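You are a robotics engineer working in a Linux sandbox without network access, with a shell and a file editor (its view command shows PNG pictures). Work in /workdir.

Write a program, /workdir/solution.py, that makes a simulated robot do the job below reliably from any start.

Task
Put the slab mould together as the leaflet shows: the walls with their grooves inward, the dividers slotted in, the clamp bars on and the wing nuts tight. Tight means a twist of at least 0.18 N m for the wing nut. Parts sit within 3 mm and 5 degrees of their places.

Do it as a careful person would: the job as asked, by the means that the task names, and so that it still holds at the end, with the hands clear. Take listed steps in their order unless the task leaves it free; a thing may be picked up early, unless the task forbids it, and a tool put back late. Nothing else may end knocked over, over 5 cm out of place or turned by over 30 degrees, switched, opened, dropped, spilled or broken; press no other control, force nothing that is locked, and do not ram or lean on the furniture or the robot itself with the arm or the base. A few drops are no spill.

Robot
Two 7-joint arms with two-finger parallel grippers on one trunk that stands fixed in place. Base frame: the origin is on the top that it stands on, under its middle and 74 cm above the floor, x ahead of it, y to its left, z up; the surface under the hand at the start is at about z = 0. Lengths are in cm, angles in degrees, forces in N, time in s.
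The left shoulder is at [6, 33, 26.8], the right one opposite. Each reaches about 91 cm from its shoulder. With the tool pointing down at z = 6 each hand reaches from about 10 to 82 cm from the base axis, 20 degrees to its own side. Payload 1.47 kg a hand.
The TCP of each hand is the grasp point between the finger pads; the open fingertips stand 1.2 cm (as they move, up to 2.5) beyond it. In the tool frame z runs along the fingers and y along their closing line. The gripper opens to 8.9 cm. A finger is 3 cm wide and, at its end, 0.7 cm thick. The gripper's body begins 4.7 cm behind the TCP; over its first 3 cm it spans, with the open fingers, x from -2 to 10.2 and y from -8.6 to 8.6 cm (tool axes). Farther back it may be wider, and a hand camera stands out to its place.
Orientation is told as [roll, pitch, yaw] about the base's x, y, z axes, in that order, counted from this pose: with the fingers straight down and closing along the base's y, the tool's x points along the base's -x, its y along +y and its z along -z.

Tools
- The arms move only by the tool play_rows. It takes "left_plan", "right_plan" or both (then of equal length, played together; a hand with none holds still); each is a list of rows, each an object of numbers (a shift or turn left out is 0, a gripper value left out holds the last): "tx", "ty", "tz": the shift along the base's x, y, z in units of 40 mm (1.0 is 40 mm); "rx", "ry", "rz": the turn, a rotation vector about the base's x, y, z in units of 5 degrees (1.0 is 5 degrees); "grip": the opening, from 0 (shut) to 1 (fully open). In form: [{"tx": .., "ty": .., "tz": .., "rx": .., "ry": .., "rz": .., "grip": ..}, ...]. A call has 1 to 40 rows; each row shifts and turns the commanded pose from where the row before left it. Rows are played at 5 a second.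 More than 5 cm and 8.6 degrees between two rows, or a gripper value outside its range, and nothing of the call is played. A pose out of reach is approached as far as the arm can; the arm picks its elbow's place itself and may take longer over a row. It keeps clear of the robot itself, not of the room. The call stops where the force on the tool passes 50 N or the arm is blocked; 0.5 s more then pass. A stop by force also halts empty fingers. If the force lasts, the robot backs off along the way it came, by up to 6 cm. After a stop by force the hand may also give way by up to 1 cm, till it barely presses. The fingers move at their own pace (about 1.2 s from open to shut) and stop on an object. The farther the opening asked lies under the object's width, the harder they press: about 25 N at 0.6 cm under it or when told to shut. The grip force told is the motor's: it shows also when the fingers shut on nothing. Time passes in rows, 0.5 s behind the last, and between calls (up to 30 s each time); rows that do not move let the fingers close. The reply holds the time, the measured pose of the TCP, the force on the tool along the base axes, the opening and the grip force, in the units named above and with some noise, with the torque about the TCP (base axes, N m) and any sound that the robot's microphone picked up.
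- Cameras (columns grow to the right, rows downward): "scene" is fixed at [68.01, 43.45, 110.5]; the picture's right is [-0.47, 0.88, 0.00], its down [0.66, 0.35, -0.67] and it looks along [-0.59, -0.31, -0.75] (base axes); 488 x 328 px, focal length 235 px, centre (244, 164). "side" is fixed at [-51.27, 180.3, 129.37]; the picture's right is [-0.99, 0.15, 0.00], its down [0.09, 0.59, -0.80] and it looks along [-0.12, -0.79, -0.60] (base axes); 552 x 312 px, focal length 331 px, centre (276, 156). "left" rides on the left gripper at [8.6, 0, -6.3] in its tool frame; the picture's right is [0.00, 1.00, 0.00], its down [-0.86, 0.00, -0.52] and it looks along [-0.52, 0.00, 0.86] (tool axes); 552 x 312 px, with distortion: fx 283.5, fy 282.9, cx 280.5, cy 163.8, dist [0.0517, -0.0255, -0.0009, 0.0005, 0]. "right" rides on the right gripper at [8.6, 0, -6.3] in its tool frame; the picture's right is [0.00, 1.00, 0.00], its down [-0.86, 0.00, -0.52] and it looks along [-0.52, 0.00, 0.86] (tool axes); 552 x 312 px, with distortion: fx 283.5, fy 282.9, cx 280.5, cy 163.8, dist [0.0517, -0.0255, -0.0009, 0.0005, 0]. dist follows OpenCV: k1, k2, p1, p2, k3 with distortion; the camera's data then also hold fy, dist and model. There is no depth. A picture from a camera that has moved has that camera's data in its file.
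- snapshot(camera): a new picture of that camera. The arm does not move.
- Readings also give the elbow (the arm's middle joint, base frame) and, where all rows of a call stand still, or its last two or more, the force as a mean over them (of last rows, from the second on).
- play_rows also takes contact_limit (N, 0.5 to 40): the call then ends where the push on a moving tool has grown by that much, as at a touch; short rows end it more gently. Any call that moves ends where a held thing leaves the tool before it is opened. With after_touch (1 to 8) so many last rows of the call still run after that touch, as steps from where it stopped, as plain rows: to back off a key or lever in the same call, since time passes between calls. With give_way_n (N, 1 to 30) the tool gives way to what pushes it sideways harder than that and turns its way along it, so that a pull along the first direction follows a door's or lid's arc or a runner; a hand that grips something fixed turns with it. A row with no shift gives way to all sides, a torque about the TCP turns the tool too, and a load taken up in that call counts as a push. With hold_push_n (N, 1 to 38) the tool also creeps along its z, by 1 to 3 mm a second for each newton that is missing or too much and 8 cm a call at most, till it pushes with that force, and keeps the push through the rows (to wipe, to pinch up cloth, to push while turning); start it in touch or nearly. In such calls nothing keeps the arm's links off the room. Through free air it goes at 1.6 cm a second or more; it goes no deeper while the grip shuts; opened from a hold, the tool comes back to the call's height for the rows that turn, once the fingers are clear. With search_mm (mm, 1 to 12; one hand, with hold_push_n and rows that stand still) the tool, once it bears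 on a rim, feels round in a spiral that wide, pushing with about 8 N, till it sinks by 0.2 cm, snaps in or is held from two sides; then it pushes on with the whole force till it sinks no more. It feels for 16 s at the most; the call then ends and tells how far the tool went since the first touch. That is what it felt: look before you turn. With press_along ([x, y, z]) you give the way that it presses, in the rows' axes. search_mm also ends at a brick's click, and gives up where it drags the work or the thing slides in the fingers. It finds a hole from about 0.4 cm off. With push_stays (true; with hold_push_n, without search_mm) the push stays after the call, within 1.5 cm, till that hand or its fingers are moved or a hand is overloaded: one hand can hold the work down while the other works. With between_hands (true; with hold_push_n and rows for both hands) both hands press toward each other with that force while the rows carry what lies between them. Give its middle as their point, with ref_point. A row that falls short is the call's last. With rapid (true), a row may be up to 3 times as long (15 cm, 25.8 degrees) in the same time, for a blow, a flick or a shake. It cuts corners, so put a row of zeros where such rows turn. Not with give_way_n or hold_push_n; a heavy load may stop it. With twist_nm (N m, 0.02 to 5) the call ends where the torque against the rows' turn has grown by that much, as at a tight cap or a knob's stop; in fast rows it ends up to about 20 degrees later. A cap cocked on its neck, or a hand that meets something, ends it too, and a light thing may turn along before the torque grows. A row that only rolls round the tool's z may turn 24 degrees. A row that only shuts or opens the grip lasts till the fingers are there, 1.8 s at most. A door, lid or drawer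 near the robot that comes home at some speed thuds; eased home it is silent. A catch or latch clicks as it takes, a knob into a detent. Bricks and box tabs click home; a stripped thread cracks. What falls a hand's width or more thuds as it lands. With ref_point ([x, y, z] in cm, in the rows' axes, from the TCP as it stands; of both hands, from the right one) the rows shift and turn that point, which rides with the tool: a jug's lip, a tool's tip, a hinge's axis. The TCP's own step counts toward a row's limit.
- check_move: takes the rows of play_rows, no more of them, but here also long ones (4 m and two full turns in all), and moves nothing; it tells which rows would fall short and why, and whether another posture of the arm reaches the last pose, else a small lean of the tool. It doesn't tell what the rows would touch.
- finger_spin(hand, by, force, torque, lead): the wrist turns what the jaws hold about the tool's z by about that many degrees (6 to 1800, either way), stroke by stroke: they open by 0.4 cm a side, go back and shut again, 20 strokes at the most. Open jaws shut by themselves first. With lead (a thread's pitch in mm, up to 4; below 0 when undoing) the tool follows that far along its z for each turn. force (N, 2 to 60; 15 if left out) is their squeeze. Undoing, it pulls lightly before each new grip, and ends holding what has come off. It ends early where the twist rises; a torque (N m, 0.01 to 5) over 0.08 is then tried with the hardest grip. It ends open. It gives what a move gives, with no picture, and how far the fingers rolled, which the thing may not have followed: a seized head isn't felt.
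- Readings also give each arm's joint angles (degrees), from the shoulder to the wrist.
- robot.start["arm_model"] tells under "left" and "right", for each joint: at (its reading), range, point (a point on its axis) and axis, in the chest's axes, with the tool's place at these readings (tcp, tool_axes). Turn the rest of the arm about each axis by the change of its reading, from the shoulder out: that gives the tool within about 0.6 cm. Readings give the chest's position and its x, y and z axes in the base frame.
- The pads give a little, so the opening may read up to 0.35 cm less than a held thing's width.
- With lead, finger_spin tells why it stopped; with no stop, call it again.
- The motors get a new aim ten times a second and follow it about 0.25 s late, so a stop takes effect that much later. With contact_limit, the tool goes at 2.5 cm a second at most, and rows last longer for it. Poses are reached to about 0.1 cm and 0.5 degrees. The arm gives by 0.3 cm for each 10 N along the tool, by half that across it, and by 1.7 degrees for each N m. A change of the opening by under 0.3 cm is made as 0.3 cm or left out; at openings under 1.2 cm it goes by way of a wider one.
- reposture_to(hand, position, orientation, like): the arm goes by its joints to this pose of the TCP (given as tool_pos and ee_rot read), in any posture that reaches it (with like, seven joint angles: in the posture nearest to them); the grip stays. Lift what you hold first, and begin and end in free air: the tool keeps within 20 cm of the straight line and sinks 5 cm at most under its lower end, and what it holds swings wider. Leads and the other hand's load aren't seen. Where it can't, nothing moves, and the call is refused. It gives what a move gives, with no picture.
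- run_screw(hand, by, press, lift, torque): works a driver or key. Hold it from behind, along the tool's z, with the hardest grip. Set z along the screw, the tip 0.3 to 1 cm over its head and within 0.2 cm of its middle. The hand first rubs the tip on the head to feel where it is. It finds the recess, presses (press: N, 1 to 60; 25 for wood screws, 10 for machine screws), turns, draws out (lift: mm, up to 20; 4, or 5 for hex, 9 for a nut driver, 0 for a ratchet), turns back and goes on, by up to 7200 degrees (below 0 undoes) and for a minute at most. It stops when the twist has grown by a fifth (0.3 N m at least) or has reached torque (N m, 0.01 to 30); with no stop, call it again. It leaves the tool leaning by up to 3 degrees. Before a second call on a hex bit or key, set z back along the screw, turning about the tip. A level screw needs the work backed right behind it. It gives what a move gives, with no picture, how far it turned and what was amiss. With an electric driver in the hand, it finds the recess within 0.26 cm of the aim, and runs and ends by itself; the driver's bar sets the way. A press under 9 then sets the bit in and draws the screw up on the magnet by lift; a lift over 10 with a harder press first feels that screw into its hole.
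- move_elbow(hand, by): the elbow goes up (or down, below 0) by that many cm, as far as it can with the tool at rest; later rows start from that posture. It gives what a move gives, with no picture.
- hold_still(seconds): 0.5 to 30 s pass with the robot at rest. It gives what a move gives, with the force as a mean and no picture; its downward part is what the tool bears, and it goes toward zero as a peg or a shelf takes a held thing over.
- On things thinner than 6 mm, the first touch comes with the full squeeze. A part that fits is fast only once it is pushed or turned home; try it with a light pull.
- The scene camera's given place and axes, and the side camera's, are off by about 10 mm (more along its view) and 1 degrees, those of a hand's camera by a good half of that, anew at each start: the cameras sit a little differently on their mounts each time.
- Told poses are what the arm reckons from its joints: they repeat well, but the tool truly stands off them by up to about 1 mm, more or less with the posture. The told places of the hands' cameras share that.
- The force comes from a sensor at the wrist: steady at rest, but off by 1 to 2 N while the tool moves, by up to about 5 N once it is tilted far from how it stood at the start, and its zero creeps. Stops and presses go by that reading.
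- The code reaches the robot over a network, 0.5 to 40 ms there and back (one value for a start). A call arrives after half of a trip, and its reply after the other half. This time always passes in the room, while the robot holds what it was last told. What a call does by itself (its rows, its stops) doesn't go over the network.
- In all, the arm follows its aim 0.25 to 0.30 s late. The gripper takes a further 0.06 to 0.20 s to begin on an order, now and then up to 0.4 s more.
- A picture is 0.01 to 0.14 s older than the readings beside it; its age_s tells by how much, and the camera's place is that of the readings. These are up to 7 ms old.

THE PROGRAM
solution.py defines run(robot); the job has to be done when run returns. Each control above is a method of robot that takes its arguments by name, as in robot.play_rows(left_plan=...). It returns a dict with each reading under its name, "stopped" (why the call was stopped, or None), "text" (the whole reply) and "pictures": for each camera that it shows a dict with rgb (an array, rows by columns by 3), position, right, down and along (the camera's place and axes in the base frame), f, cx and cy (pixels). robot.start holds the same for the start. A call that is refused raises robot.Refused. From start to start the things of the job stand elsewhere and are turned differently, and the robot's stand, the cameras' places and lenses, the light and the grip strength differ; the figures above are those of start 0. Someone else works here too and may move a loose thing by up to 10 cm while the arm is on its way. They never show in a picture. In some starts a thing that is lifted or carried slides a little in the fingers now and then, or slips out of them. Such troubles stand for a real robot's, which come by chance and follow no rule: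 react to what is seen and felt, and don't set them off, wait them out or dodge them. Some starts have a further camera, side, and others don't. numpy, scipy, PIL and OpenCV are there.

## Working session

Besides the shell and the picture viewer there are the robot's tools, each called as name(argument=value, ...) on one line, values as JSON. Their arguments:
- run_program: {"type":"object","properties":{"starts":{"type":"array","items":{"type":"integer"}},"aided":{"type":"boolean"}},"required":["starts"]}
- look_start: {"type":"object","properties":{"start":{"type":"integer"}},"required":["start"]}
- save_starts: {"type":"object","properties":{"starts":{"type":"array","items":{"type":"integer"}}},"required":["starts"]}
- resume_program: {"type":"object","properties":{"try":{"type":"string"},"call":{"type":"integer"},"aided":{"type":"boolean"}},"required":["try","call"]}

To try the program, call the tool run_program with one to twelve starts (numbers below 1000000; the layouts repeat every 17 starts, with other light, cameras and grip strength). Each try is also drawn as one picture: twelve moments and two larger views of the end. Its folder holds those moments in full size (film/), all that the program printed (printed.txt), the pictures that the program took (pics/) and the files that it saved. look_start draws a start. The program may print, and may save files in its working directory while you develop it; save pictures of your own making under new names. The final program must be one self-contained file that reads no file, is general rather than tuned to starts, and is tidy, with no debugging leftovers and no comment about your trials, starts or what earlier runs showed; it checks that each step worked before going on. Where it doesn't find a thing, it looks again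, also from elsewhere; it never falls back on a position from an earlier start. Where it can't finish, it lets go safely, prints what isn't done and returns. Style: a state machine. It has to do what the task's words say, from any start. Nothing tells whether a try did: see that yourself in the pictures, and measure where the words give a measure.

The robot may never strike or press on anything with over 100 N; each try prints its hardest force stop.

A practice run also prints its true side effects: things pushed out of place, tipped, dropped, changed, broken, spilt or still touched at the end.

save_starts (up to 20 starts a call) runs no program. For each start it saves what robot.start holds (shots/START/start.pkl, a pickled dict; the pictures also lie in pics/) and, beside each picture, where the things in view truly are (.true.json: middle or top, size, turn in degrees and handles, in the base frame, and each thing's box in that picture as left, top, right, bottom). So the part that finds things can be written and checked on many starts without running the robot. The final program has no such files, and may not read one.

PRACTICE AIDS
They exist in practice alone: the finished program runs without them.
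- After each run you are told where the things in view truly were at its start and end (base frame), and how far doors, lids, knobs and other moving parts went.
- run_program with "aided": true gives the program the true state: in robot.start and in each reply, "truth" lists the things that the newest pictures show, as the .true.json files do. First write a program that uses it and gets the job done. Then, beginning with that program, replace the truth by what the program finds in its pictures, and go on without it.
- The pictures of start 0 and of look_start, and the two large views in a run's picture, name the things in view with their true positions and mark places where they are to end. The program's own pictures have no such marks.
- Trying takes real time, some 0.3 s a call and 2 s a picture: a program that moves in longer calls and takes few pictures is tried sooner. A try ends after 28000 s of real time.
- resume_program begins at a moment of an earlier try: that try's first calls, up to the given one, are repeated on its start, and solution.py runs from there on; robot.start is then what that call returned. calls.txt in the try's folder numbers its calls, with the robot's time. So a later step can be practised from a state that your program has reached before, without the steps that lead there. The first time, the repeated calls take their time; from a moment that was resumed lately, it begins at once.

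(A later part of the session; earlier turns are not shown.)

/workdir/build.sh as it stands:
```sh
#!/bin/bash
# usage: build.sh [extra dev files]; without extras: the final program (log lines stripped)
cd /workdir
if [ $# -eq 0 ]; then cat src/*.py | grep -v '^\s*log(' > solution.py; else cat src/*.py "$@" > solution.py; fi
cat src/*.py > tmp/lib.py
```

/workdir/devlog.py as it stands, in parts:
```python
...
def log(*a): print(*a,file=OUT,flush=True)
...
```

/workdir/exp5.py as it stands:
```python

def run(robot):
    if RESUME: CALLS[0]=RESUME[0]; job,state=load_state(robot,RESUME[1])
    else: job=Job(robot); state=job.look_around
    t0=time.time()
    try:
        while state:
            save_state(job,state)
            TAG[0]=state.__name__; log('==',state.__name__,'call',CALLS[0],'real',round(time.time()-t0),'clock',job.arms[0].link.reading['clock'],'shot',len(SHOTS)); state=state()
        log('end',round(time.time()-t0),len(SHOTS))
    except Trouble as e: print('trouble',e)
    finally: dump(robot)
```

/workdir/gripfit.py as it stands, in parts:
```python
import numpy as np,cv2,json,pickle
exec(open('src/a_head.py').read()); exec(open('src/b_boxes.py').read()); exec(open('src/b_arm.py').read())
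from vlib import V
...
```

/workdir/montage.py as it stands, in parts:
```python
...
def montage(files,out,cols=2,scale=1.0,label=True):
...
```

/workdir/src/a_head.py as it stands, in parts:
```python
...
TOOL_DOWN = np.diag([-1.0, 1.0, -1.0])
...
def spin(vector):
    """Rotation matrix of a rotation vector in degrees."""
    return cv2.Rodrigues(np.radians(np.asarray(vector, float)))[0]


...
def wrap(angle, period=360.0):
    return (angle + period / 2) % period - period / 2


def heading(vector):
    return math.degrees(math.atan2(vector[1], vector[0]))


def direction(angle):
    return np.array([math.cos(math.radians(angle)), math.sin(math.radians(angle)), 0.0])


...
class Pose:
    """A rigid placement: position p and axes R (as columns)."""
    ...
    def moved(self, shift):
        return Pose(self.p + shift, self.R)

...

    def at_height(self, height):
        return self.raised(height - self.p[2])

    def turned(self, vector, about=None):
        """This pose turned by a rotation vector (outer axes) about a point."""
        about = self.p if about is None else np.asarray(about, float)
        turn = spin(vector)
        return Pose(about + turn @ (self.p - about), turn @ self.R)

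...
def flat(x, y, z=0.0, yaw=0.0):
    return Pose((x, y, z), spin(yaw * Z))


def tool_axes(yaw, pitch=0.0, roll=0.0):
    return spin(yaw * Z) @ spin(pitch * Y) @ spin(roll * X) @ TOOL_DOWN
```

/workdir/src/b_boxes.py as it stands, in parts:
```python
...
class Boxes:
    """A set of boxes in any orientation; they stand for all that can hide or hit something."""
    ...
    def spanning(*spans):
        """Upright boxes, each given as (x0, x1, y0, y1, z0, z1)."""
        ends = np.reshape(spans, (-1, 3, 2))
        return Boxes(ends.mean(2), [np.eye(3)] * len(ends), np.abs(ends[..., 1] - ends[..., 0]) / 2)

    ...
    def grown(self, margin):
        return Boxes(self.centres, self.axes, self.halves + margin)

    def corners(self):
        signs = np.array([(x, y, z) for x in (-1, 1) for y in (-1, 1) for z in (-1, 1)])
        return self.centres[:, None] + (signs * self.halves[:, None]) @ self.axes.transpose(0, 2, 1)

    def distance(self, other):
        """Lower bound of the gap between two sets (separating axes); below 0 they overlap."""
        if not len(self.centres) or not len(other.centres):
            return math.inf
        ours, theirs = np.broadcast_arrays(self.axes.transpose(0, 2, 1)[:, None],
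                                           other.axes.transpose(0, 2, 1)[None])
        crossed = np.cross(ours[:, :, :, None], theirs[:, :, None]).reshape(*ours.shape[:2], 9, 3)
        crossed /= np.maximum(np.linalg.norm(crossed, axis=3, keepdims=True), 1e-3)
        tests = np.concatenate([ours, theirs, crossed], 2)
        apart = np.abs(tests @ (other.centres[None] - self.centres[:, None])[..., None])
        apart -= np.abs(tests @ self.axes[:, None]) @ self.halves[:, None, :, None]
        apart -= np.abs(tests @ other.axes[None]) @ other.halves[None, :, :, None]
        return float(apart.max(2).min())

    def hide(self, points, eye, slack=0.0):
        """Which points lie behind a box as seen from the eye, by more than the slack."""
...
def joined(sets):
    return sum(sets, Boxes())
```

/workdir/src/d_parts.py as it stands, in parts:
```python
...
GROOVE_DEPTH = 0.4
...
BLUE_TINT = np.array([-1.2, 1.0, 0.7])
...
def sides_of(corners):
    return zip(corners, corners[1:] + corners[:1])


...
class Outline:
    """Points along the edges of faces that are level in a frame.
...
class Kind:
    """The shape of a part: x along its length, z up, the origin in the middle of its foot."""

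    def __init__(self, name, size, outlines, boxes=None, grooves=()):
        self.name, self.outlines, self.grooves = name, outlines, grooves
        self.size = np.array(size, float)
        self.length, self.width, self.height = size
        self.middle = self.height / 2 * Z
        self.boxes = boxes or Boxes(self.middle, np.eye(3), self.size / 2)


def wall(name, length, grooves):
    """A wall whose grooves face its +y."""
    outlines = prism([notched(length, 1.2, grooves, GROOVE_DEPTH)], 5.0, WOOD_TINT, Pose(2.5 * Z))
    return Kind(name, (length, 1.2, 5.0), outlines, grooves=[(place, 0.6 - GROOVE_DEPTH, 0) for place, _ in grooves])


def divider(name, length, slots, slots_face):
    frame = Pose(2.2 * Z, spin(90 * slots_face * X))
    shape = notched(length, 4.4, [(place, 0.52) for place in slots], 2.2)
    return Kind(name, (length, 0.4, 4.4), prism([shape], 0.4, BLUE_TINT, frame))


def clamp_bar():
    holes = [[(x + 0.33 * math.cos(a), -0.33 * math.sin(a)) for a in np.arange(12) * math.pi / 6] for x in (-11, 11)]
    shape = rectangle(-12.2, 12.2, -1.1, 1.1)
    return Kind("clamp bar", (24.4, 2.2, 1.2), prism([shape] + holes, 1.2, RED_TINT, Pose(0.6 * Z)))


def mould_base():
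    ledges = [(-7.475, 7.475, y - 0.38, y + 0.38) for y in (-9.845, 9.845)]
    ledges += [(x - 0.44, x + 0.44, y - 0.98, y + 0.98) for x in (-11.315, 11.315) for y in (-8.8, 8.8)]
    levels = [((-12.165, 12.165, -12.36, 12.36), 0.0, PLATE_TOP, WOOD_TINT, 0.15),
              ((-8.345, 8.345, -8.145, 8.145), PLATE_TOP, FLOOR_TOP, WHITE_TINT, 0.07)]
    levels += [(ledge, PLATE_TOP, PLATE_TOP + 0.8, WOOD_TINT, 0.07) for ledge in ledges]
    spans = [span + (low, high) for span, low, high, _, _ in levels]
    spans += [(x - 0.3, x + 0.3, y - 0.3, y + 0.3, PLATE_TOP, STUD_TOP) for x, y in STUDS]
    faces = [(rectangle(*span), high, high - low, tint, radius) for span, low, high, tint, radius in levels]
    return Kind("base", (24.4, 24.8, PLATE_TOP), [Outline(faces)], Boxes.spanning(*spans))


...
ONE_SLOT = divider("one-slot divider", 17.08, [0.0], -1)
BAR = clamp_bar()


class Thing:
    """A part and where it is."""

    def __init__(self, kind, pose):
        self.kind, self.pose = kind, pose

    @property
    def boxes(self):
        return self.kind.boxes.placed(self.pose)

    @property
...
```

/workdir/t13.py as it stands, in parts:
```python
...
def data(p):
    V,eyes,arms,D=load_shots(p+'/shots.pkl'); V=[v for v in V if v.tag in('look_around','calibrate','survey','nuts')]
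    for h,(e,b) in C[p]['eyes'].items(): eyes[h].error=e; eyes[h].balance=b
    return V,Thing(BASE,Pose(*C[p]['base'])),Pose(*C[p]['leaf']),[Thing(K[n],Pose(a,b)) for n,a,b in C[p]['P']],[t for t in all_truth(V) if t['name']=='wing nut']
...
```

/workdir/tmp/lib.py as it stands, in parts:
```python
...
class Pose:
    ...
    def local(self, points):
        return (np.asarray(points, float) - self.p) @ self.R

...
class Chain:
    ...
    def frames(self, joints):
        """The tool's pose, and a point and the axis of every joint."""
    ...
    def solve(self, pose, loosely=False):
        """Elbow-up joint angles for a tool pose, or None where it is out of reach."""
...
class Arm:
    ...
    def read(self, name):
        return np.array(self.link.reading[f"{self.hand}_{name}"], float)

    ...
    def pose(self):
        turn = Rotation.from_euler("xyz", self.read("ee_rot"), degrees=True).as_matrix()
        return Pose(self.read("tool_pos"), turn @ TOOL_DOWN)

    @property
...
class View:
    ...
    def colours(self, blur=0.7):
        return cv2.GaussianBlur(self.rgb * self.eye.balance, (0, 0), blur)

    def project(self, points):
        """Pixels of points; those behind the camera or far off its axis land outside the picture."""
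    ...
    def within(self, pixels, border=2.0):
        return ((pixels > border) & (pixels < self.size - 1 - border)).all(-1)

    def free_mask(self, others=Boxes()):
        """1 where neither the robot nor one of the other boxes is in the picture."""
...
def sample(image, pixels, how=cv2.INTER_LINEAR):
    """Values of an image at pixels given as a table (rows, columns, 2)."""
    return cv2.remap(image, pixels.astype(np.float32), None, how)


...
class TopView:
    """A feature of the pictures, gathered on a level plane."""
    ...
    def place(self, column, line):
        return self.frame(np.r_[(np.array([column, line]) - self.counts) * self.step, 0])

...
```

View /workdir/tmp/m1.png

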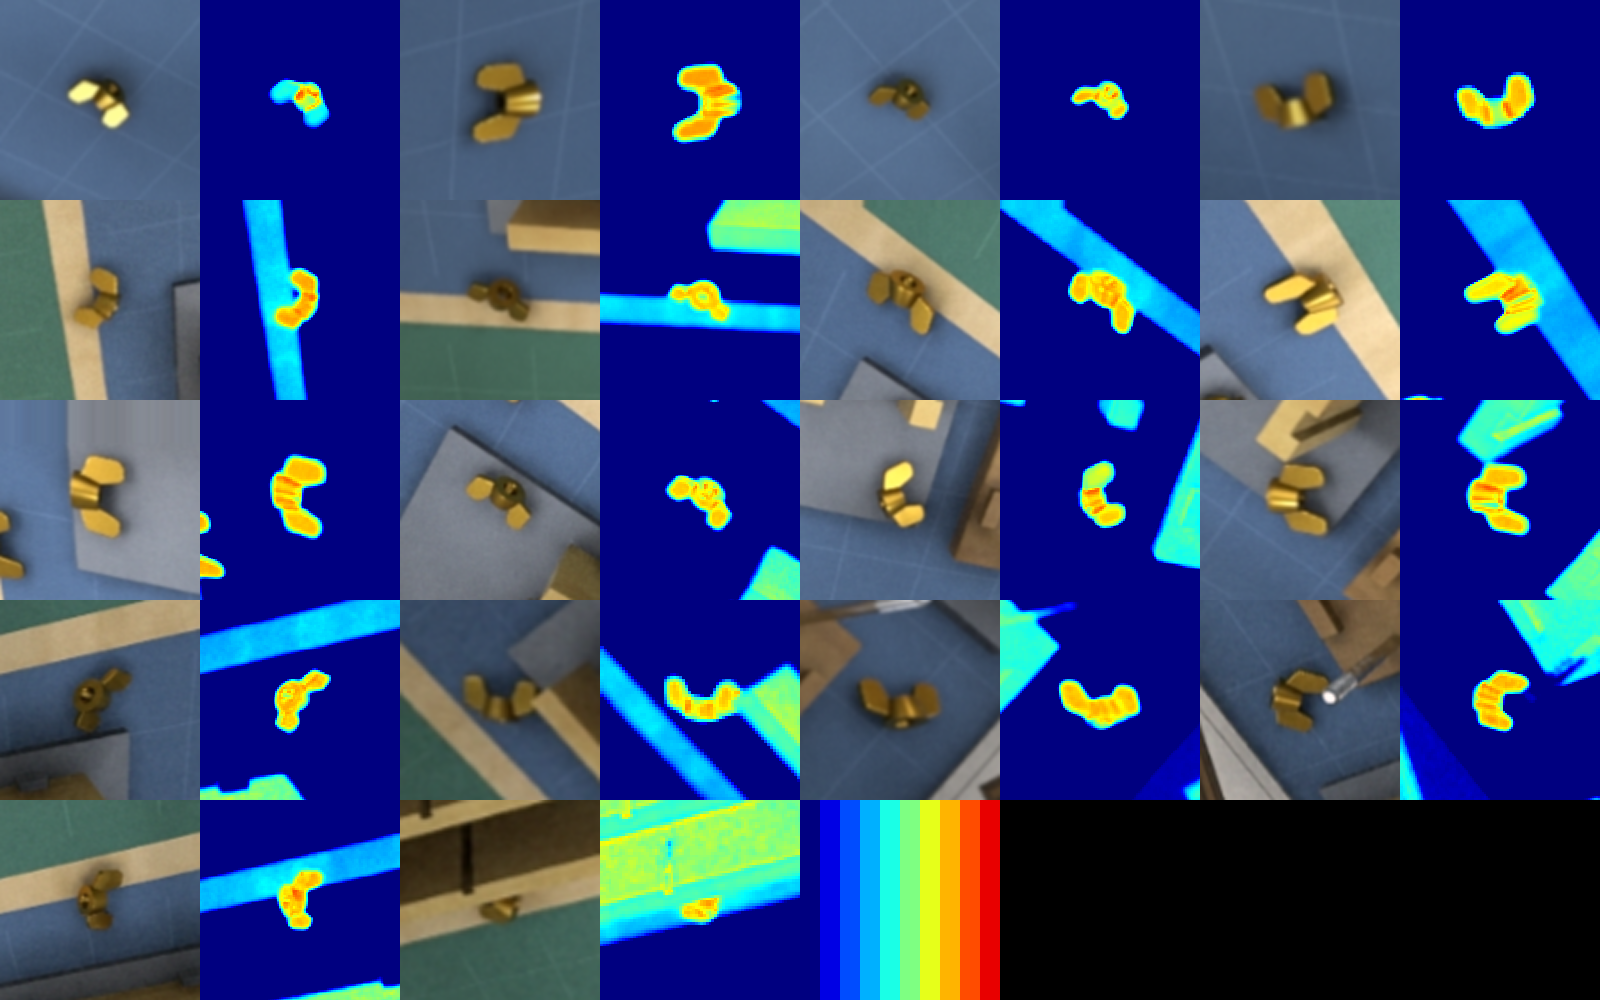

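```bash
cd /workdir && python - <<'E'
import re
def sub(f,a,b,n=1):
    s=open(f).read(); assert a in s,(f,a); open(f,'w').write(s.replace(a,b,n))
sub('src/a_head.py','''    def at_height(self, height):''','''    def backed(self, distance):
        """This pose, drawn back along its own z."""
        return self.moved(-distance * self.R[:, 2])

    def at_height(self, height):''')
sub('src/a_head.py','''TOOL_DOWN)
''' if False else '''@ TOOL_DOWN

''','''@ TOOL_DOWN
''')
sub('src/b_boxes.py','''        crossed /= np.maximum(np.linalg.norm(crossed, axis=3, keepdims=True), 1e-3)
        tests = np.concatenate([ours, theirs, crossed], 2)
''','''        lengths = np.linalg.norm(crossed, axis=3, keepdims=True)
        tests = np.concatenate([ours, theirs, np.where(lengths > 1e-3, crossed / np.maximum(lengths, 1e-3), Z)], 2)
''')
sub('src/d_parts.py','''    def __init__(self, name, size, outlines, boxes=None, grooves=()):
        self.name, self.outlines, self.grooves = name, outlines, grooves
        self.size = np.array(size, float)
        self.length, self.width, self.height = size
        self.middle = self.height / 2 * Z
        self.boxes = boxes or Boxes(self.middle, np.eye(3), self.size / 2)
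''','''    def __init__(self, name, size, outlines, half_turns=(), boxes=None, grooves=()):
        self.name, self.outlines, self.grooves = name, outlines, grooves
        self.size = np.array(size, float)
        self.length, self.width, self.height = size
        self.middle = self.height / 2 * Z
        self.boxes = boxes or Boxes(self.middle, np.eye(3), self.size / 2)
        self.symmetries = [Pose()] + [Pose().turned(180 * axis, self.middle) for axis in half_turns]
''')
sub('src/d_parts.py','''    return Kind(name, (length, 1.2, 5.0), outlines, grooves=[(place, 0.6 - GROOVE_DEPTH, 0) for place, _ in grooves])''','''    return Kind(name, (length, 1.2, 5.0), outlines, [Y],
                grooves=[(place, 0.6 - GROOVE_DEPTH, 0) for place, _ in grooves])''')
sub('src/d_parts.py','''0.4, BLUE_TINT, frame))''','''0.4, BLUE_TINT, frame), [Z])''')
sub('src/d_parts.py','''RED_TINT, Pose(0.6 * Z)))''','''RED_TINT, Pose(0.6 * Z)), [X, Y, Z])


def wing_nut():
    boxes = Boxes.spanning((-0.8, 0.8, -0.75, 0.75, 0, 1.1), (-1.77, 1.77, -0.18, 0.18, 0.5, 2.1))
    return Kind("wing nut", (3.54, 0.37, 2.1), [], [Z], boxes)


def nut_points():
    """Points just under the skin of a wing nut."""
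    wing = [(0.8, 0.42), (1.62, 0.7), (1.66, 1.8), (1.46, 2.0), (1.05, 2.0), (0.93, 1.85), (0.7, 1.1)]
    rim = [np.add(start, share * np.subtract(end, start)) for start, end in sides_of(wing) for share in (0, 0.5)]
    points = [(side * x, y, z) for x, z in rim for side in (1, -1) for y in (0.08, -0.08)]
    points += [radius * direction(angle) + z * Z for radius, z in ((0.75, 0.1), (0.52, 1.0)) for angle in range(0, 360, 20)]
    return np.array(points)''')
sub('src/d_parts.py','''[Outline(faces)], Boxes.spanning(*spans))''','''[Outline(faces)], [Z], Boxes.spanning(*spans))''')
sub('src/d_parts.py','''BAR = clamp_bar()
''','''BAR = clamp_bar()
NUT = wing_nut()
NUT_POINTS = nut_points()
''')
sub('src/d_parts.py','''    def __init__(self, kind, pose):
        self.kind, self.pose = kind, pose
''','''    def __init__(self, kind, pose):
        self.kind, self.pose = kind, pose

    def relabel(self):
        """Of the poses that look the same, takes the most upright one."""
        self.pose = max((self.pose @ each for each in self.kind.symmetries), key=lambda pose: round(pose.R[2, 2], 3))
''')
E
cat > src/f_nuts.py <<'E'


# ---------------------------------------------------------------- things that lie anyhow

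def anneal(score, start, spread, rounds=12, count=300):
    """The best pose near a start by a narrowing random search; the spread holds 3 shifts and 3 turns."""
    chance = np.random.default_rng(0)
    mean, root = np.zeros(6), np.diag(np.array(spread, float))
    for _ in range(rounds):
        steps = mean + chance.standard_normal((count, 6)) @ root.T
        steps[0] = mean
        turns = Rotation.from_rotvec(steps[:, 3:], degrees=True).as_matrix()
        scores = score(start(steps[:, :3]), start.R @ turns)
        elite = steps[np.argsort(-scores)[:count // 10]]
        root = np.linalg.cholesky(0.7 * np.cov(elite.T) + 0.3 * root @ root.T + 1e-8 * np.eye(6))
        mean = elite.mean(0)
    return scores.max(), start @ Pose(mean[:3], spin(mean[3:]))


def goldness(colours):
    red, green, blue = np.moveaxis(colours, -1, 0)
    return np.clip(((np.minimum(red, green) - blue) / (np.maximum(red, green) + 8) - 0.2) / 0.2, 0, 1)


def nearest_views(views, point, blockers, count):
    """The nearest views that show a point."""
    showing = [view for view in views if view.within(view.project(point), 10)
               and not (blockers + view.robot_boxes).hide(point[None], view.pose.p)[0]]
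    return sorted(showing, key=lambda view: np.linalg.norm(point - view.pose.p))[:count]


class NutSight:
    """How well a wing nut near a point would fill the brass-coloured patches in some views."""

    def __init__(self, views, point, blockers):
        self.views = nearest_views(views, point, blockers, 6)
        self.ranges = [np.linalg.norm(point - view.pose.p) for view in self.views]
        self.gold = [goldness(view.colours(0.5)) for view in self.views]
        self.free = [view.free_mask() for view in self.views]

    def scorer(self, blur):
        images = [cv2.GaussianBlur(gold * free + 0.6 * (1 - free), (0, 0), blur * view.focal[0] / distance)
                  for view, gold, free, distance in zip(self.views, self.gold, self.free, self.ranges)]

        def score(centres, axes):
            points = centres[:, None] + (NUT_POINTS - NUT.middle) @ axes.transpose(0, 2, 1)
            fills = [(1 - (1 - sample(image, view.project(points))) ** 2).mean(1)
                     for view, image in zip(self.views, images)]
            return np.average(fills, 0, np.reciprocal(self.ranges))
        return score

    def halo(self, point):
        """Share of brass colour in a ring around the nut, in the view that has least of it."""
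        shares = []
        for view, gold in zip(self.views, self.gold):
            ring = point + np.array([2.4 * direction(angle) for angle in range(0, 360, 10)]) @ view.pose.R.T
            shares.append(sample(gold, view.project(ring)[None]).mean())
        return min(shares)

    def refine(self, nut, spread):
        """Moves a nut to where it fits best; returns how well it fits."""
        quality, pose = anneal(self.scorer(0.07), nut.pose.moved(nut.middle - nut.pose.p), spread)
        nut.pose = pose.backed(NUT.height / 2)
        return quality

    def locate(self, point):
        """The nut near a point, however it lies, and how well it fits."""
        score = self.scorer(0.2)
        starts = [Pose(point, spin(yaw * Z) @ spin(110 * X)) for yaw in range(0, 360, 60)]
        starts += [flat(*point, yaw) for yaw in (0, 90)]
        trials = [anneal(score, start, (0.6, 0.6, 0.6, 12, 25, 15), 6, 150) for start in starts]
        nuts = [Thing(NUT, pose.backed(NUT.height / 2)) for _, pose in sorted(trials, key=lambda each: -each[0])[:3]]
        return max(((self.refine(nut, (0.2, 0.2, 0.2, 10, 10, 10)), nut) for nut in nuts), key=lambda each: each[0])


def find_nuts(views, frame, halves, heights, scenery):
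    """Wing nuts that are not yet among the scenery, each with its quality."""
    blockers = joined(thing.boxes for thing in scenery)
    peaks, found = [], []
    for height in heights:
        plan = TopView(views, goldness, frame.at_height(height), halves, 0.25, blockers.grown(0.1), height)
        blobs = cv2.GaussianBlur(plan.values, (0, 0), 3) - cv2.GaussianBlur(plan.values, (0, 0), 10)
        for _ in range(10):
            _, best, _, at = cv2.minMaxLoc(blobs)
            cv2.circle(blobs, at, 9, 0.0, -1)
            peaks.append((best, plan.place(*at)))
    for strength, point in sorted(peaks, key=lambda each: -each[0])[:12]:
        nuts = [thing for thing in scenery if thing.kind is NUT] + [nut for _, nut in found]
        if strength > 0.08 and all(np.linalg.norm(nut.middle - point) > 2.2 for nut in nuts):
            sight = NutSight(views, point, blockers)
            if len(sight.views) >= 2:
                quality, nut = sight.locate(point)
                log('   nut? %.2f q %.2f halo %.2f' % (strength, quality, sight.halo(nut.middle)), point, nut.middle, np.round(sight.ranges))
                if quality > 0.7 and sight.halo(nut.middle) < 0.3 and blockers.distance(nut.boxes) > -0.5:
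                    found.append((quality, nut))
    return found
E
python - <<'E'
def sub(f,a,b,n=1):
    s=open(f).read(); assert a in s,(f,a); open(f,'w').write(s.replace(a,b,n))
sub('src/f_nuts.py','blockers.grown(0.1), height)','blockers.above(height))')
sub('src/b_boxes.py','''    def corners(self):''','''    def above(self, height):
        """The boxes that reach over a height."""
        tall = self.corners()[..., 2].max(1) > height
        return Boxes(self.centres[tall], self.axes[tall], self.halves[tall])

    def corners(self):''')
E
./build.sh devlog.py exp5.py
cat > t14.py <<'E'
exec(open('t13.py').read().split("if __name__")[0])
for p in C:
    V,base,leaf,P,N=data(p); V=[v for v in V if v.tag!='nuts']
    t=time.time(); F=find_nuts(V,Pose(base.pose.p,leaf.R),(65,50),(0.9,),[base]+P); print(p,time.time()-t)
    for q,n in F:
        u=min(N,key=lambda u:np.linalg.norm(n.middle-u['centre']))
        print('  ',round(q,2),n.middle-u['centre'],'yaw',round(wrap(heading(n.pose.R[:,2])+90-u['yaw'])),'tilt',round(math.degrees(math.acos(n.pose.R[2,2]))),u['tilt'],'roll',round(math.degrees(n.pose.R[2,0])))
E
python t14.py
```

```text
   nut? 0.53 q 0.95 halo 0.01 [31.168 -9.059  0.9  ] [31.194 -9.316  0.563] [31. 31. 34. 42. 47. 48.]
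   nut? 0.50 q 0.90 halo 0.00 [ 42.474 -50.028   0.9  ] [ 42.658 -50.114   0.639] [33. 35. 36. 38. 43. 43.]
   nut? 0.50 q 0.91 halo 0.01 [42.43   2.317  0.9  ] [42.372  2.553  0.588] [30. 34. 43. 44. 44. 45.]
   nut? 0.47 q 0.86 halo 0.00 [ 27.029 -38.837   0.9  ] [ 26.846 -38.621   0.409] [46. 47. 48. 49. 63. 64.]
   nut? 0.14 q 0.54 halo 0.10 [40.408 33.14   0.9  ] [40.165 32.343  1.953] [61. 61.]
   nut? 0.13 q 0.56 halo 0.06 [62.644 11.16   0.9  ] [61.079 10.065  3.455] [48. 50. 51. 52.]
   nut? 0.12 q 0.49 halo 0.11 [55.361 16.656  0.9  ] [55.432 16.644  0.659] [49. 50. 52.]
   nut? 0.12 q 0.47 halo 0.04 [51.018 12.879  0.9  ] [52.049 13.828 -0.014] [35. 41. 47. 48. 50.]
   nut? 0.12 q 0.56 halo 0.05 [64.165  8.468  0.9  ] [61.241 10.042  3.402] [48. 48. 51. 52.]
runs/012_start1 4.212077617645264
   0.95 [-0.106 -0.016 -0.037] yaw 0 tilt 124 115 roll 4
   0.9 [-0.142 -0.014  0.039] yaw 2 tilt 101 102 roll 10
   0.91 [-0.128  0.053 -0.012] yaw -2 tilt 126 115 roll -1
   0.86 [-0.254 -0.121 -0.191] yaw -47 tilt 138 115 roll -33
   nut? 0.53 q 0.89 halo 0.00 [19.311 67.176  0.9  ] [19.446 66.94   0.389] [29. 41. 47. 47. 47. 49.]
   nut? 0.49 q 0.93 halo 0.00 [20.222 44.644  0.9  ] [20.693 44.304  1.292] [33. 35. 35. 36. 37. 40.]
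   nut? 0.46 q 0.80 halo 0.00 [ 2.971 44.846  0.9  ] [ 2.523 44.942  0.17 ] [48. 50. 53. 53. 54. 57.]
   nut? 0.44 q 0.83 halo 0.00 [22.91  61.329  0.9  ] [22.732 61.205  1.221] [28. 31. 37. 42. 48. 50.]
   nut? 0.09 q 0.36 halo 0.05 [ 65.55  -19.815   0.9  ] [ 65.708 -20.491   0.281] [58. 61. 64.]
   nut? 0.09 q 0.24 halo 0.02 [65.355 68.221  0.9  ] [65.188 68.319  1.104] [50. 87.]
runs/012_start13 3.114109516143799
   0.89 [ 0.246  0.34  -0.211] yaw 43 tilt 132 102 roll 40
   0.93 [-0.007  0.104 -0.108] yaw -1 tilt 102 103 roll 3
   0.8 [-0.077 -0.058 -0.43 ] yaw -32 tilt 130 115 roll -27
   0.83 [-0.168  0.305 -0.179] yaw 107 tilt 99 103 roll 57
   nut? 0.55 q 0.95 halo 0.00 [8.028 6.536 0.9  ] [7.469 6.351 0.415] [36. 36. 39. 41. 47. 47.]
   nut? 0.52 q 0.94 halo 0.01 [36.528 37.036  0.9  ] [36.511 36.805  0.362] [30. 35. 45. 50. 53. 54.]
   nut? 0.47 q 0.90 halo 0.01 [45.028 34.786  0.9  ] [45.026 34.46   0.421] [32. 35. 51. 51. 54.]
   nut? 0.46 q 0.89 halo 0.00 [45.028  7.536  0.9  ] [44.841  7.341  0.576] [31. 33. 33. 34. 35. 36.]
   nut? 0.11 q 0.31 halo 0.00 [66.778 27.286  0.9  ] [67.312 27.361 -0.16 ] [56. 59. 60. 73. 76.]
   nut? 0.10 q 0.84 halo 0.02 [ 66.028 -49.964   0.9  ] [ 67.93  -51.577   3.86 ] [62. 62.]
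runs/013_start0 3.3965132236480713
   0.95 [-0.531  0.051 -0.185] yaw -70 tilt 100 102 roll 40
   0.94 [-0.189  0.105 -0.238] yaw -86 tilt 106 115 roll -55
   0.9 [-0.374 -0.14  -0.179] yaw -72 tilt 92 115 roll 56
   0.89 [ 0.141 -0.459 -0.024] yaw -102 tilt 60 115 roll -49
   0.84 [ 23.23  -59.377   3.26 ] yaw -6 tilt 128 115 roll 43
```

```bash
cd /workdir && python - <<'E'
def sub(f,a,b,n=1):
    s=open(f).read(); assert a in s,(f,a); open(f,'w').write(s.replace(a,b,n))
s=open('src/d_parts.py').read()
i=s.index('def nut_points'); j=s.index('def mould_base')
s=s[:i]+'''def nut_pieces():
    """Corners of a wing nut's hub and of its two wings."""
    wing = [(0.75, 0.3), (1.2, 0.3), (1.72, 0.62), (1.76, 1.85), (1.5, 2.1), (1.0, 2.1), (0.85, 1.9), (0.6, 1.1)]
    hub = [radius * direction(angle) + z * Z for radius, z in ((0.87, 0), (0.6, 1.1)) for angle in range(0, 360, 45)]
    return np.array([hub] + [[(side * x, y, z) for x, z in wing for y in (0.16, -0.16)] for side in (1, -1)])


'''+s[j:]
s=s.replace('NUT_POINTS = nut_points()','NUT_PIECES = nut_pieces()')
open('src/d_parts.py','w').write(s)
s=open('src/f_nuts.py').read()
i=s.index('class NutSight'); j=s.index('def find_nuts')
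s=s[:i]+'''class NutSight:
    """The brass-coloured patches around a point in some views, to be compared with a wing nut's silhouette."""

    SIDE, PITCH = 40, 0.17
    RESTS = [spin(115 * X), spin(102 * X) @ spin(10 * Z), spin(102 * X) @ spin(-10 * Z), np.eye(3)]

    def __init__(self, views, point, blockers):
        self.views = nearest_views(views, point, blockers, 6)
        grid = np.stack(np.meshgrid(*[np.arange(self.SIDE) - (self.SIDE - 1) / 2] * 2), -1)
        self.frames, gold, trust = [], [], []
        for view in self.views:
            distance = view.pose.local(point)[2]
            centre, scale = view.project(point), self.PITCH * view.focal[0] / distance
            pixels = centre + scale * grid
            self.frames.append((centre, scale))
            gold.append(sample(goldness(view.colours(0.4)), pixels))
            trust.append(sample(0.3 * view.free_mask() + 0.7 * view.free_mask(blockers), pixels) * min(1, 30 / distance))
        self.gold, self.trust = np.array(gold), np.array(trust)

    def silhouettes(self, pose):
        images = np.zeros((len(self.views), 3 * self.SIDE, 3 * self.SIDE), np.float32)
        corners = pose(NUT_PIECES - NUT.middle)
        for image, view, (centre, scale) in zip(images, self.views, self.frames):
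            for piece in ((view.project(corners) - centre) / scale + self.SIDE / 2) * 3 - 0.5:
                cv2.fillConvexPoly(image, cv2.convexHull((16 * piece).round().astype(np.int32)), 1.0, shift=4)
        return np.array([cv2.resize(image, None, fx=1 / 3, fy=1 / 3, interpolation=cv2.INTER_AREA) for image in images])

    def misfit(self, pose, blur):
        return np.ravel([cv2.GaussianBlur(each, (0, 0), blur) for each in (self.silhouettes(pose) - self.gold) * self.trust])

    def quality(self, pose):
        """Overlap of the silhouettes and the brass colour in and around them."""
        shapes = self.silhouettes(pose)
        near = np.array([cv2.dilate(shape, np.ones((9, 9))) for shape in shapes]) * self.trust
        return float((np.minimum(shapes, self.gold) * near).sum() / max((np.maximum(shapes, self.gold) * near).sum(), 1))

    def adjust(self, start, doubt, blurs=(3, 2, 1.2, 1.2, 0.8, 0.8)):
        """The pose of the nut's middle that fits best near a start."""
        probes, total = np.array([0.08] * 3 + [4.0] * 3), np.zeros(6)

        def posed(step):
            return start.moved(step[:3]) @ Pose(R=spin(step[3:]))

        for blur in blurs:
            misfit = self.misfit(posed(total), blur)
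            rates = np.array([self.misfit(posed(total + probe), blur) - misfit for probe in np.diag(probes)]).T / probes
            stiffness = np.array(doubt, float) ** -2 / blur
            total -= np.linalg.solve(rates.T @ rates + np.diag(stiffness), rates.T @ misfit + stiffness * total)
        return posed(total)

    def locate(self, point, height_doubt=1.0):
        """The nut near a point, however it lies, and how well it fits."""
        point = self.adjust(Pose(point, self.RESTS[0]), (1, 1, height_doubt, 0.1, 0.1, 0.1), (5, 4, 4)).p
        starts = [Pose(point, spin(yaw * Z) @ rest) for rest in self.RESTS[::3] for yaw in range(0, 360, 20)]
        starts = sorted(starts, key=lambda pose: np.linalg.norm(self.misfit(pose, 1.5)))[:4]
        poses = [self.adjust(start, (1, 1, height_doubt, 12, 30, 12)) for start in starts]
        pose = max(poses, key=self.quality)
        return self.quality(pose), Thing(NUT, pose.backed(NUT.height / 2))


'''+s[j:]
s=s.replace("log('   nut? %.2f q %.2f halo %.2f' % (strength, quality, sight.halo(nut.middle)), point, nut.middle, np.round(sight.ranges))","log('   nut? %.2f q %.2f' % (strength, quality), point, nut.middle, len(sight.views))")
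s=s.replace("quality > 0.7 and sight.halo(nut.middle) < 0.3 and","quality > 0.55 and").replace("strength > 0.08","strength > 0.12")
open('src/f_nuts.py','w').write(s)
E
./build.sh devlog.py exp5.py
cat >> t14.py <<'E'
        S=NutSight(V,n.middle,joined(x.boxes for x in [base]+P)); sh=S.silhouettes(n.pose.moved(n.middle-n.pose.p))
        for k in range(min(4,len(sh))): ims.append(cv2.resize((np.stack([sh[k],S.gold[k],1-S.trust[k]],-1)*[255,255,90]).astype(np.uint8),(160,160),interpolation=cv2.INTER_CUBIC))
montage(ims,'tmp/m1.png',8)
E
sed -i 's/^for p in C:/ims=[]\nfor p in C:/' t14.py; python t14.py
```

```text
   nut? 0.53 q 0.79 [31.168 -9.059  0.9  ] [31.24  -9.293  0.617] 6
   nut? 0.50 q 0.80 [ 42.474 -50.028   0.9  ] [ 42.727 -50.043   0.677] 6
   nut? 0.50 q 0.74 [42.43   2.317  0.9  ] [42.379  2.635  0.579] 6
   nut? 0.47 q 0.71 [ 27.029 -38.837   0.9  ] [ 27.081 -38.469   0.693] 6
   nut? 0.14 q 0.21 [40.408 33.14   0.9  ] [40.128 34.478  0.083] 2
   nut? 0.13 q 0.21 [62.644 11.16   0.9  ] [62.442 11.851  0.51 ] 4
   nut? 0.12 q 0.19 [55.361 16.656  0.9  ] [56.71  18.63  -2.476] 3
runs/012_start1 1.383338212966919
   0.79 [-0.06   0.007  0.017] yaw 3 tilt 118 115 roll 8
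   0.8 [-0.073  0.057  0.077] yaw 3 tilt 112 102 roll 14
   0.74 [-0.121  0.135 -0.021] yaw 2 tilt 121 115 roll 4
   0.71 [-0.019  0.031  0.093] yaw 1 tilt 137 115 roll -1
   nut? 0.53 q 0.76 [19.311 67.176  0.9  ] [19.387 66.788  0.652] 6
   nut? 0.49 q 0.83 [20.222 44.644  0.9  ] [20.735 44.256  1.345] 6
   nut? 0.46 q 0.67 [ 2.971 44.846  0.9  ] [ 2.792 45.078  0.394] 6
   nut? 0.44 q 0.69 [22.91  61.329  0.9  ] [22.984 60.963  1.464] 6
runs/012_start13 1.1648154258728027
   0.76 [0.187 0.188 0.052] yaw 4 tilt 109 102 roll 15
   0.83 [ 0.035  0.056 -0.055] yaw 0 tilt 110 103 roll 4
   0.67 [ 0.192  0.078 -0.206] yaw 4 tilt 131 115 roll -3
   0.69 [0.084 0.063 0.064] yaw 8 tilt 125 103 roll 8
   nut? 0.55 q 0.78 [8.028 6.536 0.9  ] [8.009 6.272 0.592] 6
   nut? 0.52 q 0.77 [36.528 37.036  0.9  ] [36.817 36.775  0.526] 6
   nut? 0.47 q 0.73 [45.028 34.786  0.9  ] [45.436 34.577  0.419] 5
   nut? 0.46 q 0.80 [45.028  7.536  0.9  ] [44.807  7.789  0.563] 6
runs/013_start0 1.2023463249206543
   0.78 [ 0.009 -0.028 -0.008] yaw -3 tilt 102 102 roll 17
   0.77 [ 0.117  0.075 -0.074] yaw -5 tilt 122 115 roll -3
   0.73 [ 0.036 -0.023 -0.181] yaw 3 tilt 124 115 roll 1
   0.8 [ 0.107 -0.011 -0.037] yaw 6 tilt 120 115 roll 8
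```

View /workdir/tmp/m1.png

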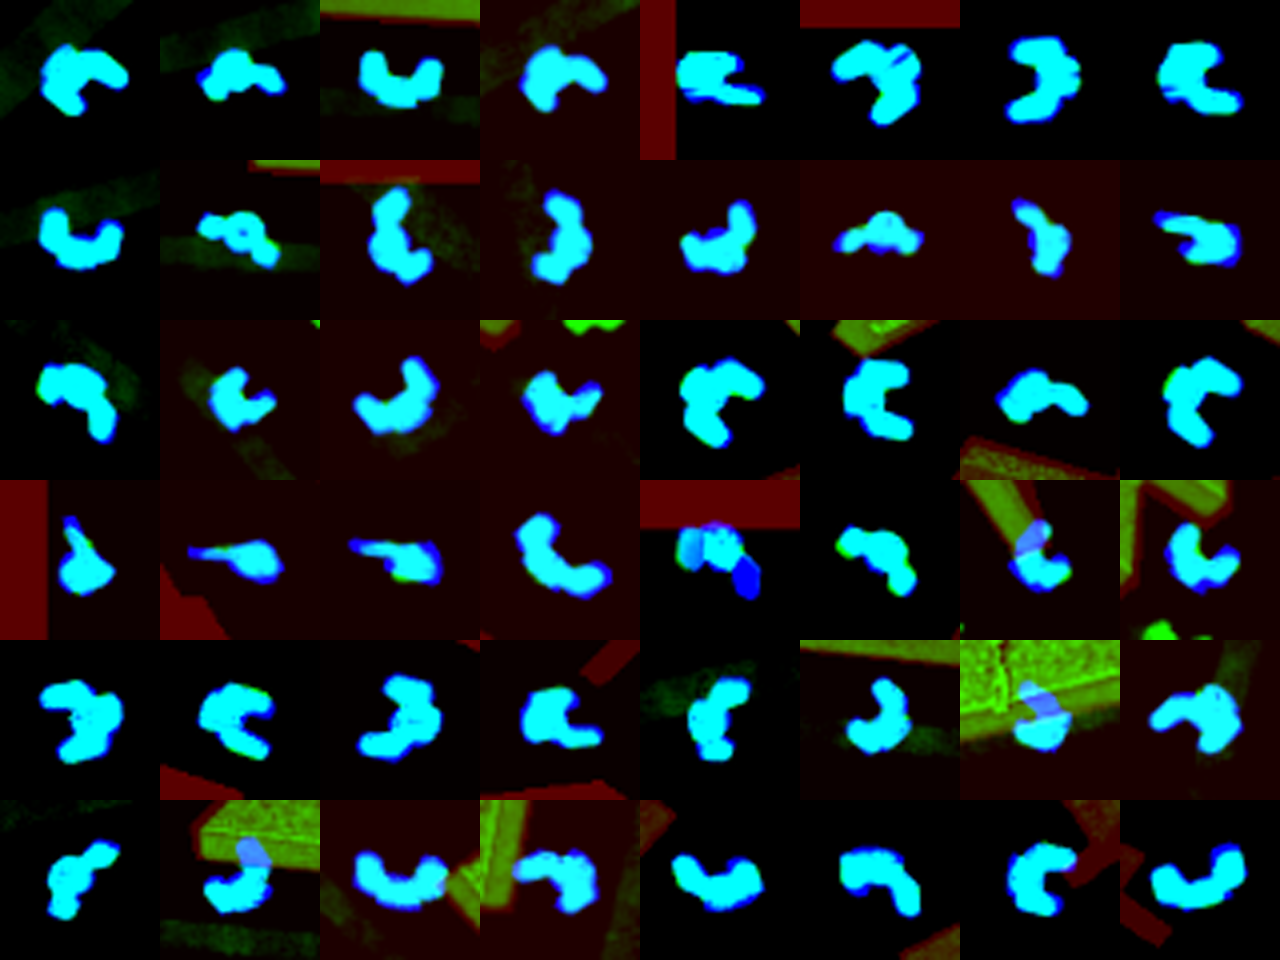

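```bash
cd /workdir && python - <<'E'
def sub(f,a,b,n=1):
    s=open(f).read(); assert a in s,(f,a); open(f,'w').write(s.replace(a,b,n))
f='src/f_nuts.py'
sub(f,'''            trust.append(sample(0.3 * view.free_mask() + 0.7 * view.free_mask(blockers), pixels) * min(1, 30 / distance))
''','''            glare = cv2.dilate((view.rgb[..., :2].min(2) > 235) * np.float32(1), np.ones((3, 3)))
            clear = (0.3 * view.free_mask() + 0.7 * view.free_mask(blockers)) * (1 - glare)
            trust.append(sample(clear, pixels) * min(1, 25 / distance))
''')
s=open(f).read()
i=s.index('    def misfit'); j=s.index('    def quality')
s=s[:i]+'''    def weighed(self, images, blur):
        return np.ravel([cv2.GaussianBlur(image, (0, 0), blur) for image in images * self.trust])

    def misfit(self, pose, blur):
        return self.weighed(self.silhouettes(pose) - self.gold, blur)

'''+s[j:]
open(f,'w').write(s)
sub(f,'''            rates = np.array([self.misfit(posed(total + probe), blur) - misfit for probe in np.diag(probes)]).T / probes
''','''            rates = np.array([self.misfit(posed(total + probe), blur) - misfit for probe in np.diag(probes)]).T / probes
            rims = np.array([shape - cv2.erode(shape, None) for shape in self.silhouettes(posed(total))])
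            for alone in np.eye(len(rims), dtype=np.float32):  # blur makes the brass look thinner, in each view its own way
                rim = self.weighed(rims * alone[:, None, None], blur)
                rates -= np.outer(rim, rim @ rates) / (rim @ rim + 1e-3)
''')
E
./build.sh devlog.py exp5.py;  python t14.py | grep -v 'nut?'
```

```text
runs/012_start1 1.9400622844696045
   0.8 [-0.057  0.002 -0.003] yaw 0 tilt 115 115 roll 4
   0.81 [-0.096  0.034  0.042] yaw 2 tilt 104 102 roll 10
   0.73 [-0.141  0.12   0.01 ] yaw 0 tilt 117 115 roll 1
   0.57 [ 0.026 -0.072  0.581] yaw -46 tilt 27 115 roll -22
runs/012_start13 1.6148309707641602
   0.76 [0.17  0.183 0.044] yaw 2 tilt 105 102 roll 11
   0.83 [ 0.039  0.048 -0.056] yaw -1 tilt 101 103 roll 2
   0.65 [ 0.115  0.069 -0.157] yaw 1 tilt 116 115 roll -1
   0.75 [ 0.108 -0.013  0.004] yaw 1 tilt 108 103 roll 2
runs/013_start0 1.6659681797027588
   0.77 [-0.008 -0.04  -0.031] yaw 1 tilt 102 102 roll 11
   0.77 [ 0.098  0.056 -0.059] yaw -5 tilt 119 115 roll -3
   0.72 [ 0.013 -0.038 -0.119] yaw 3 tilt 117 115 roll 2
   0.78 [ 0.04  -0.049 -0.001] yaw 1 tilt 115 115 roll 1
```

```bash
cd /workdir && python - <<'E'
f='src/f_nuts.py'
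s=open(f).read()
i=s.index('            rims = np.array'); j=s.index('            stiffness')
s=s[:i]+'''            if blur < 1:
                rates = self.without_rims(rates, posed(total), blur)
'''+s[j:]
s=s.replace('''    def adjust(self, start, doubt, blurs=(3, 2, 1.2, 1.2, 0.8, 0.8)):''','''    def without_rims(self, rates, pose, blur):
        """Takes out of the rates what a soft picture could mimic: it makes the brass look thinner."""
        rims = np.array([shape - cv2.erode(shape, None) for shape in self.silhouettes(pose)])
        for alone in np.eye(len(rims), dtype=np.float32):
            rim = self.weighed(rims * alone[:, None, None], blur)
            rates = rates - np.outer(rim, rim @ rates) / (rim @ rim + 1e-3)
        return rates

    def adjust(self, start, doubt, blurs=(3, 2, 1.2, 0.8, 0.8, 0.8)):''').replace(', 1.5)))[:4]',', 1.5)))[:5]')
open(f,'w').write(s)
E
./build.sh devlog.py exp5.py;  python t14.py | grep -v 'nut?'
```

```text
runs/012_start1 1.9256155490875244
   0.79 [-0.042  0.008  0.031] yaw 0 tilt 116 115 roll 4
   0.8 [-0.091  0.035  0.051] yaw 2 tilt 106 102 roll 10
   0.74 [-0.142  0.124 -0.002] yaw -1 tilt 117 115 roll 1
   0.67 [-0.057  0.016  0.069] yaw -1 tilt 119 115 roll -1
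runs/012_start13 1.5796773433685303
   0.76 [0.172 0.181 0.061] yaw 3 tilt 106 102 roll 12
   0.83 [ 0.046  0.047 -0.046] yaw 0 tilt 103 103 roll 2
   0.67 [ 0.143  0.075 -0.168] yaw 3 tilt 122 115 roll -2
   0.75 [ 0.111 -0.007  0.01 ] yaw 2 tilt 109 103 roll 2
runs/013_start0 1.5893127918243408
   0.77 [-0.014 -0.038 -0.035] yaw 0 tilt 102 102 roll 12
   0.77 [ 0.096  0.056 -0.061] yaw -4 tilt 119 115 roll -3
   0.72 [ 0.017 -0.031 -0.116] yaw 2 tilt 118 115 roll 2
   0.79 [ 0.053 -0.037  0.001] yaw 2 tilt 117 115 roll 2
```

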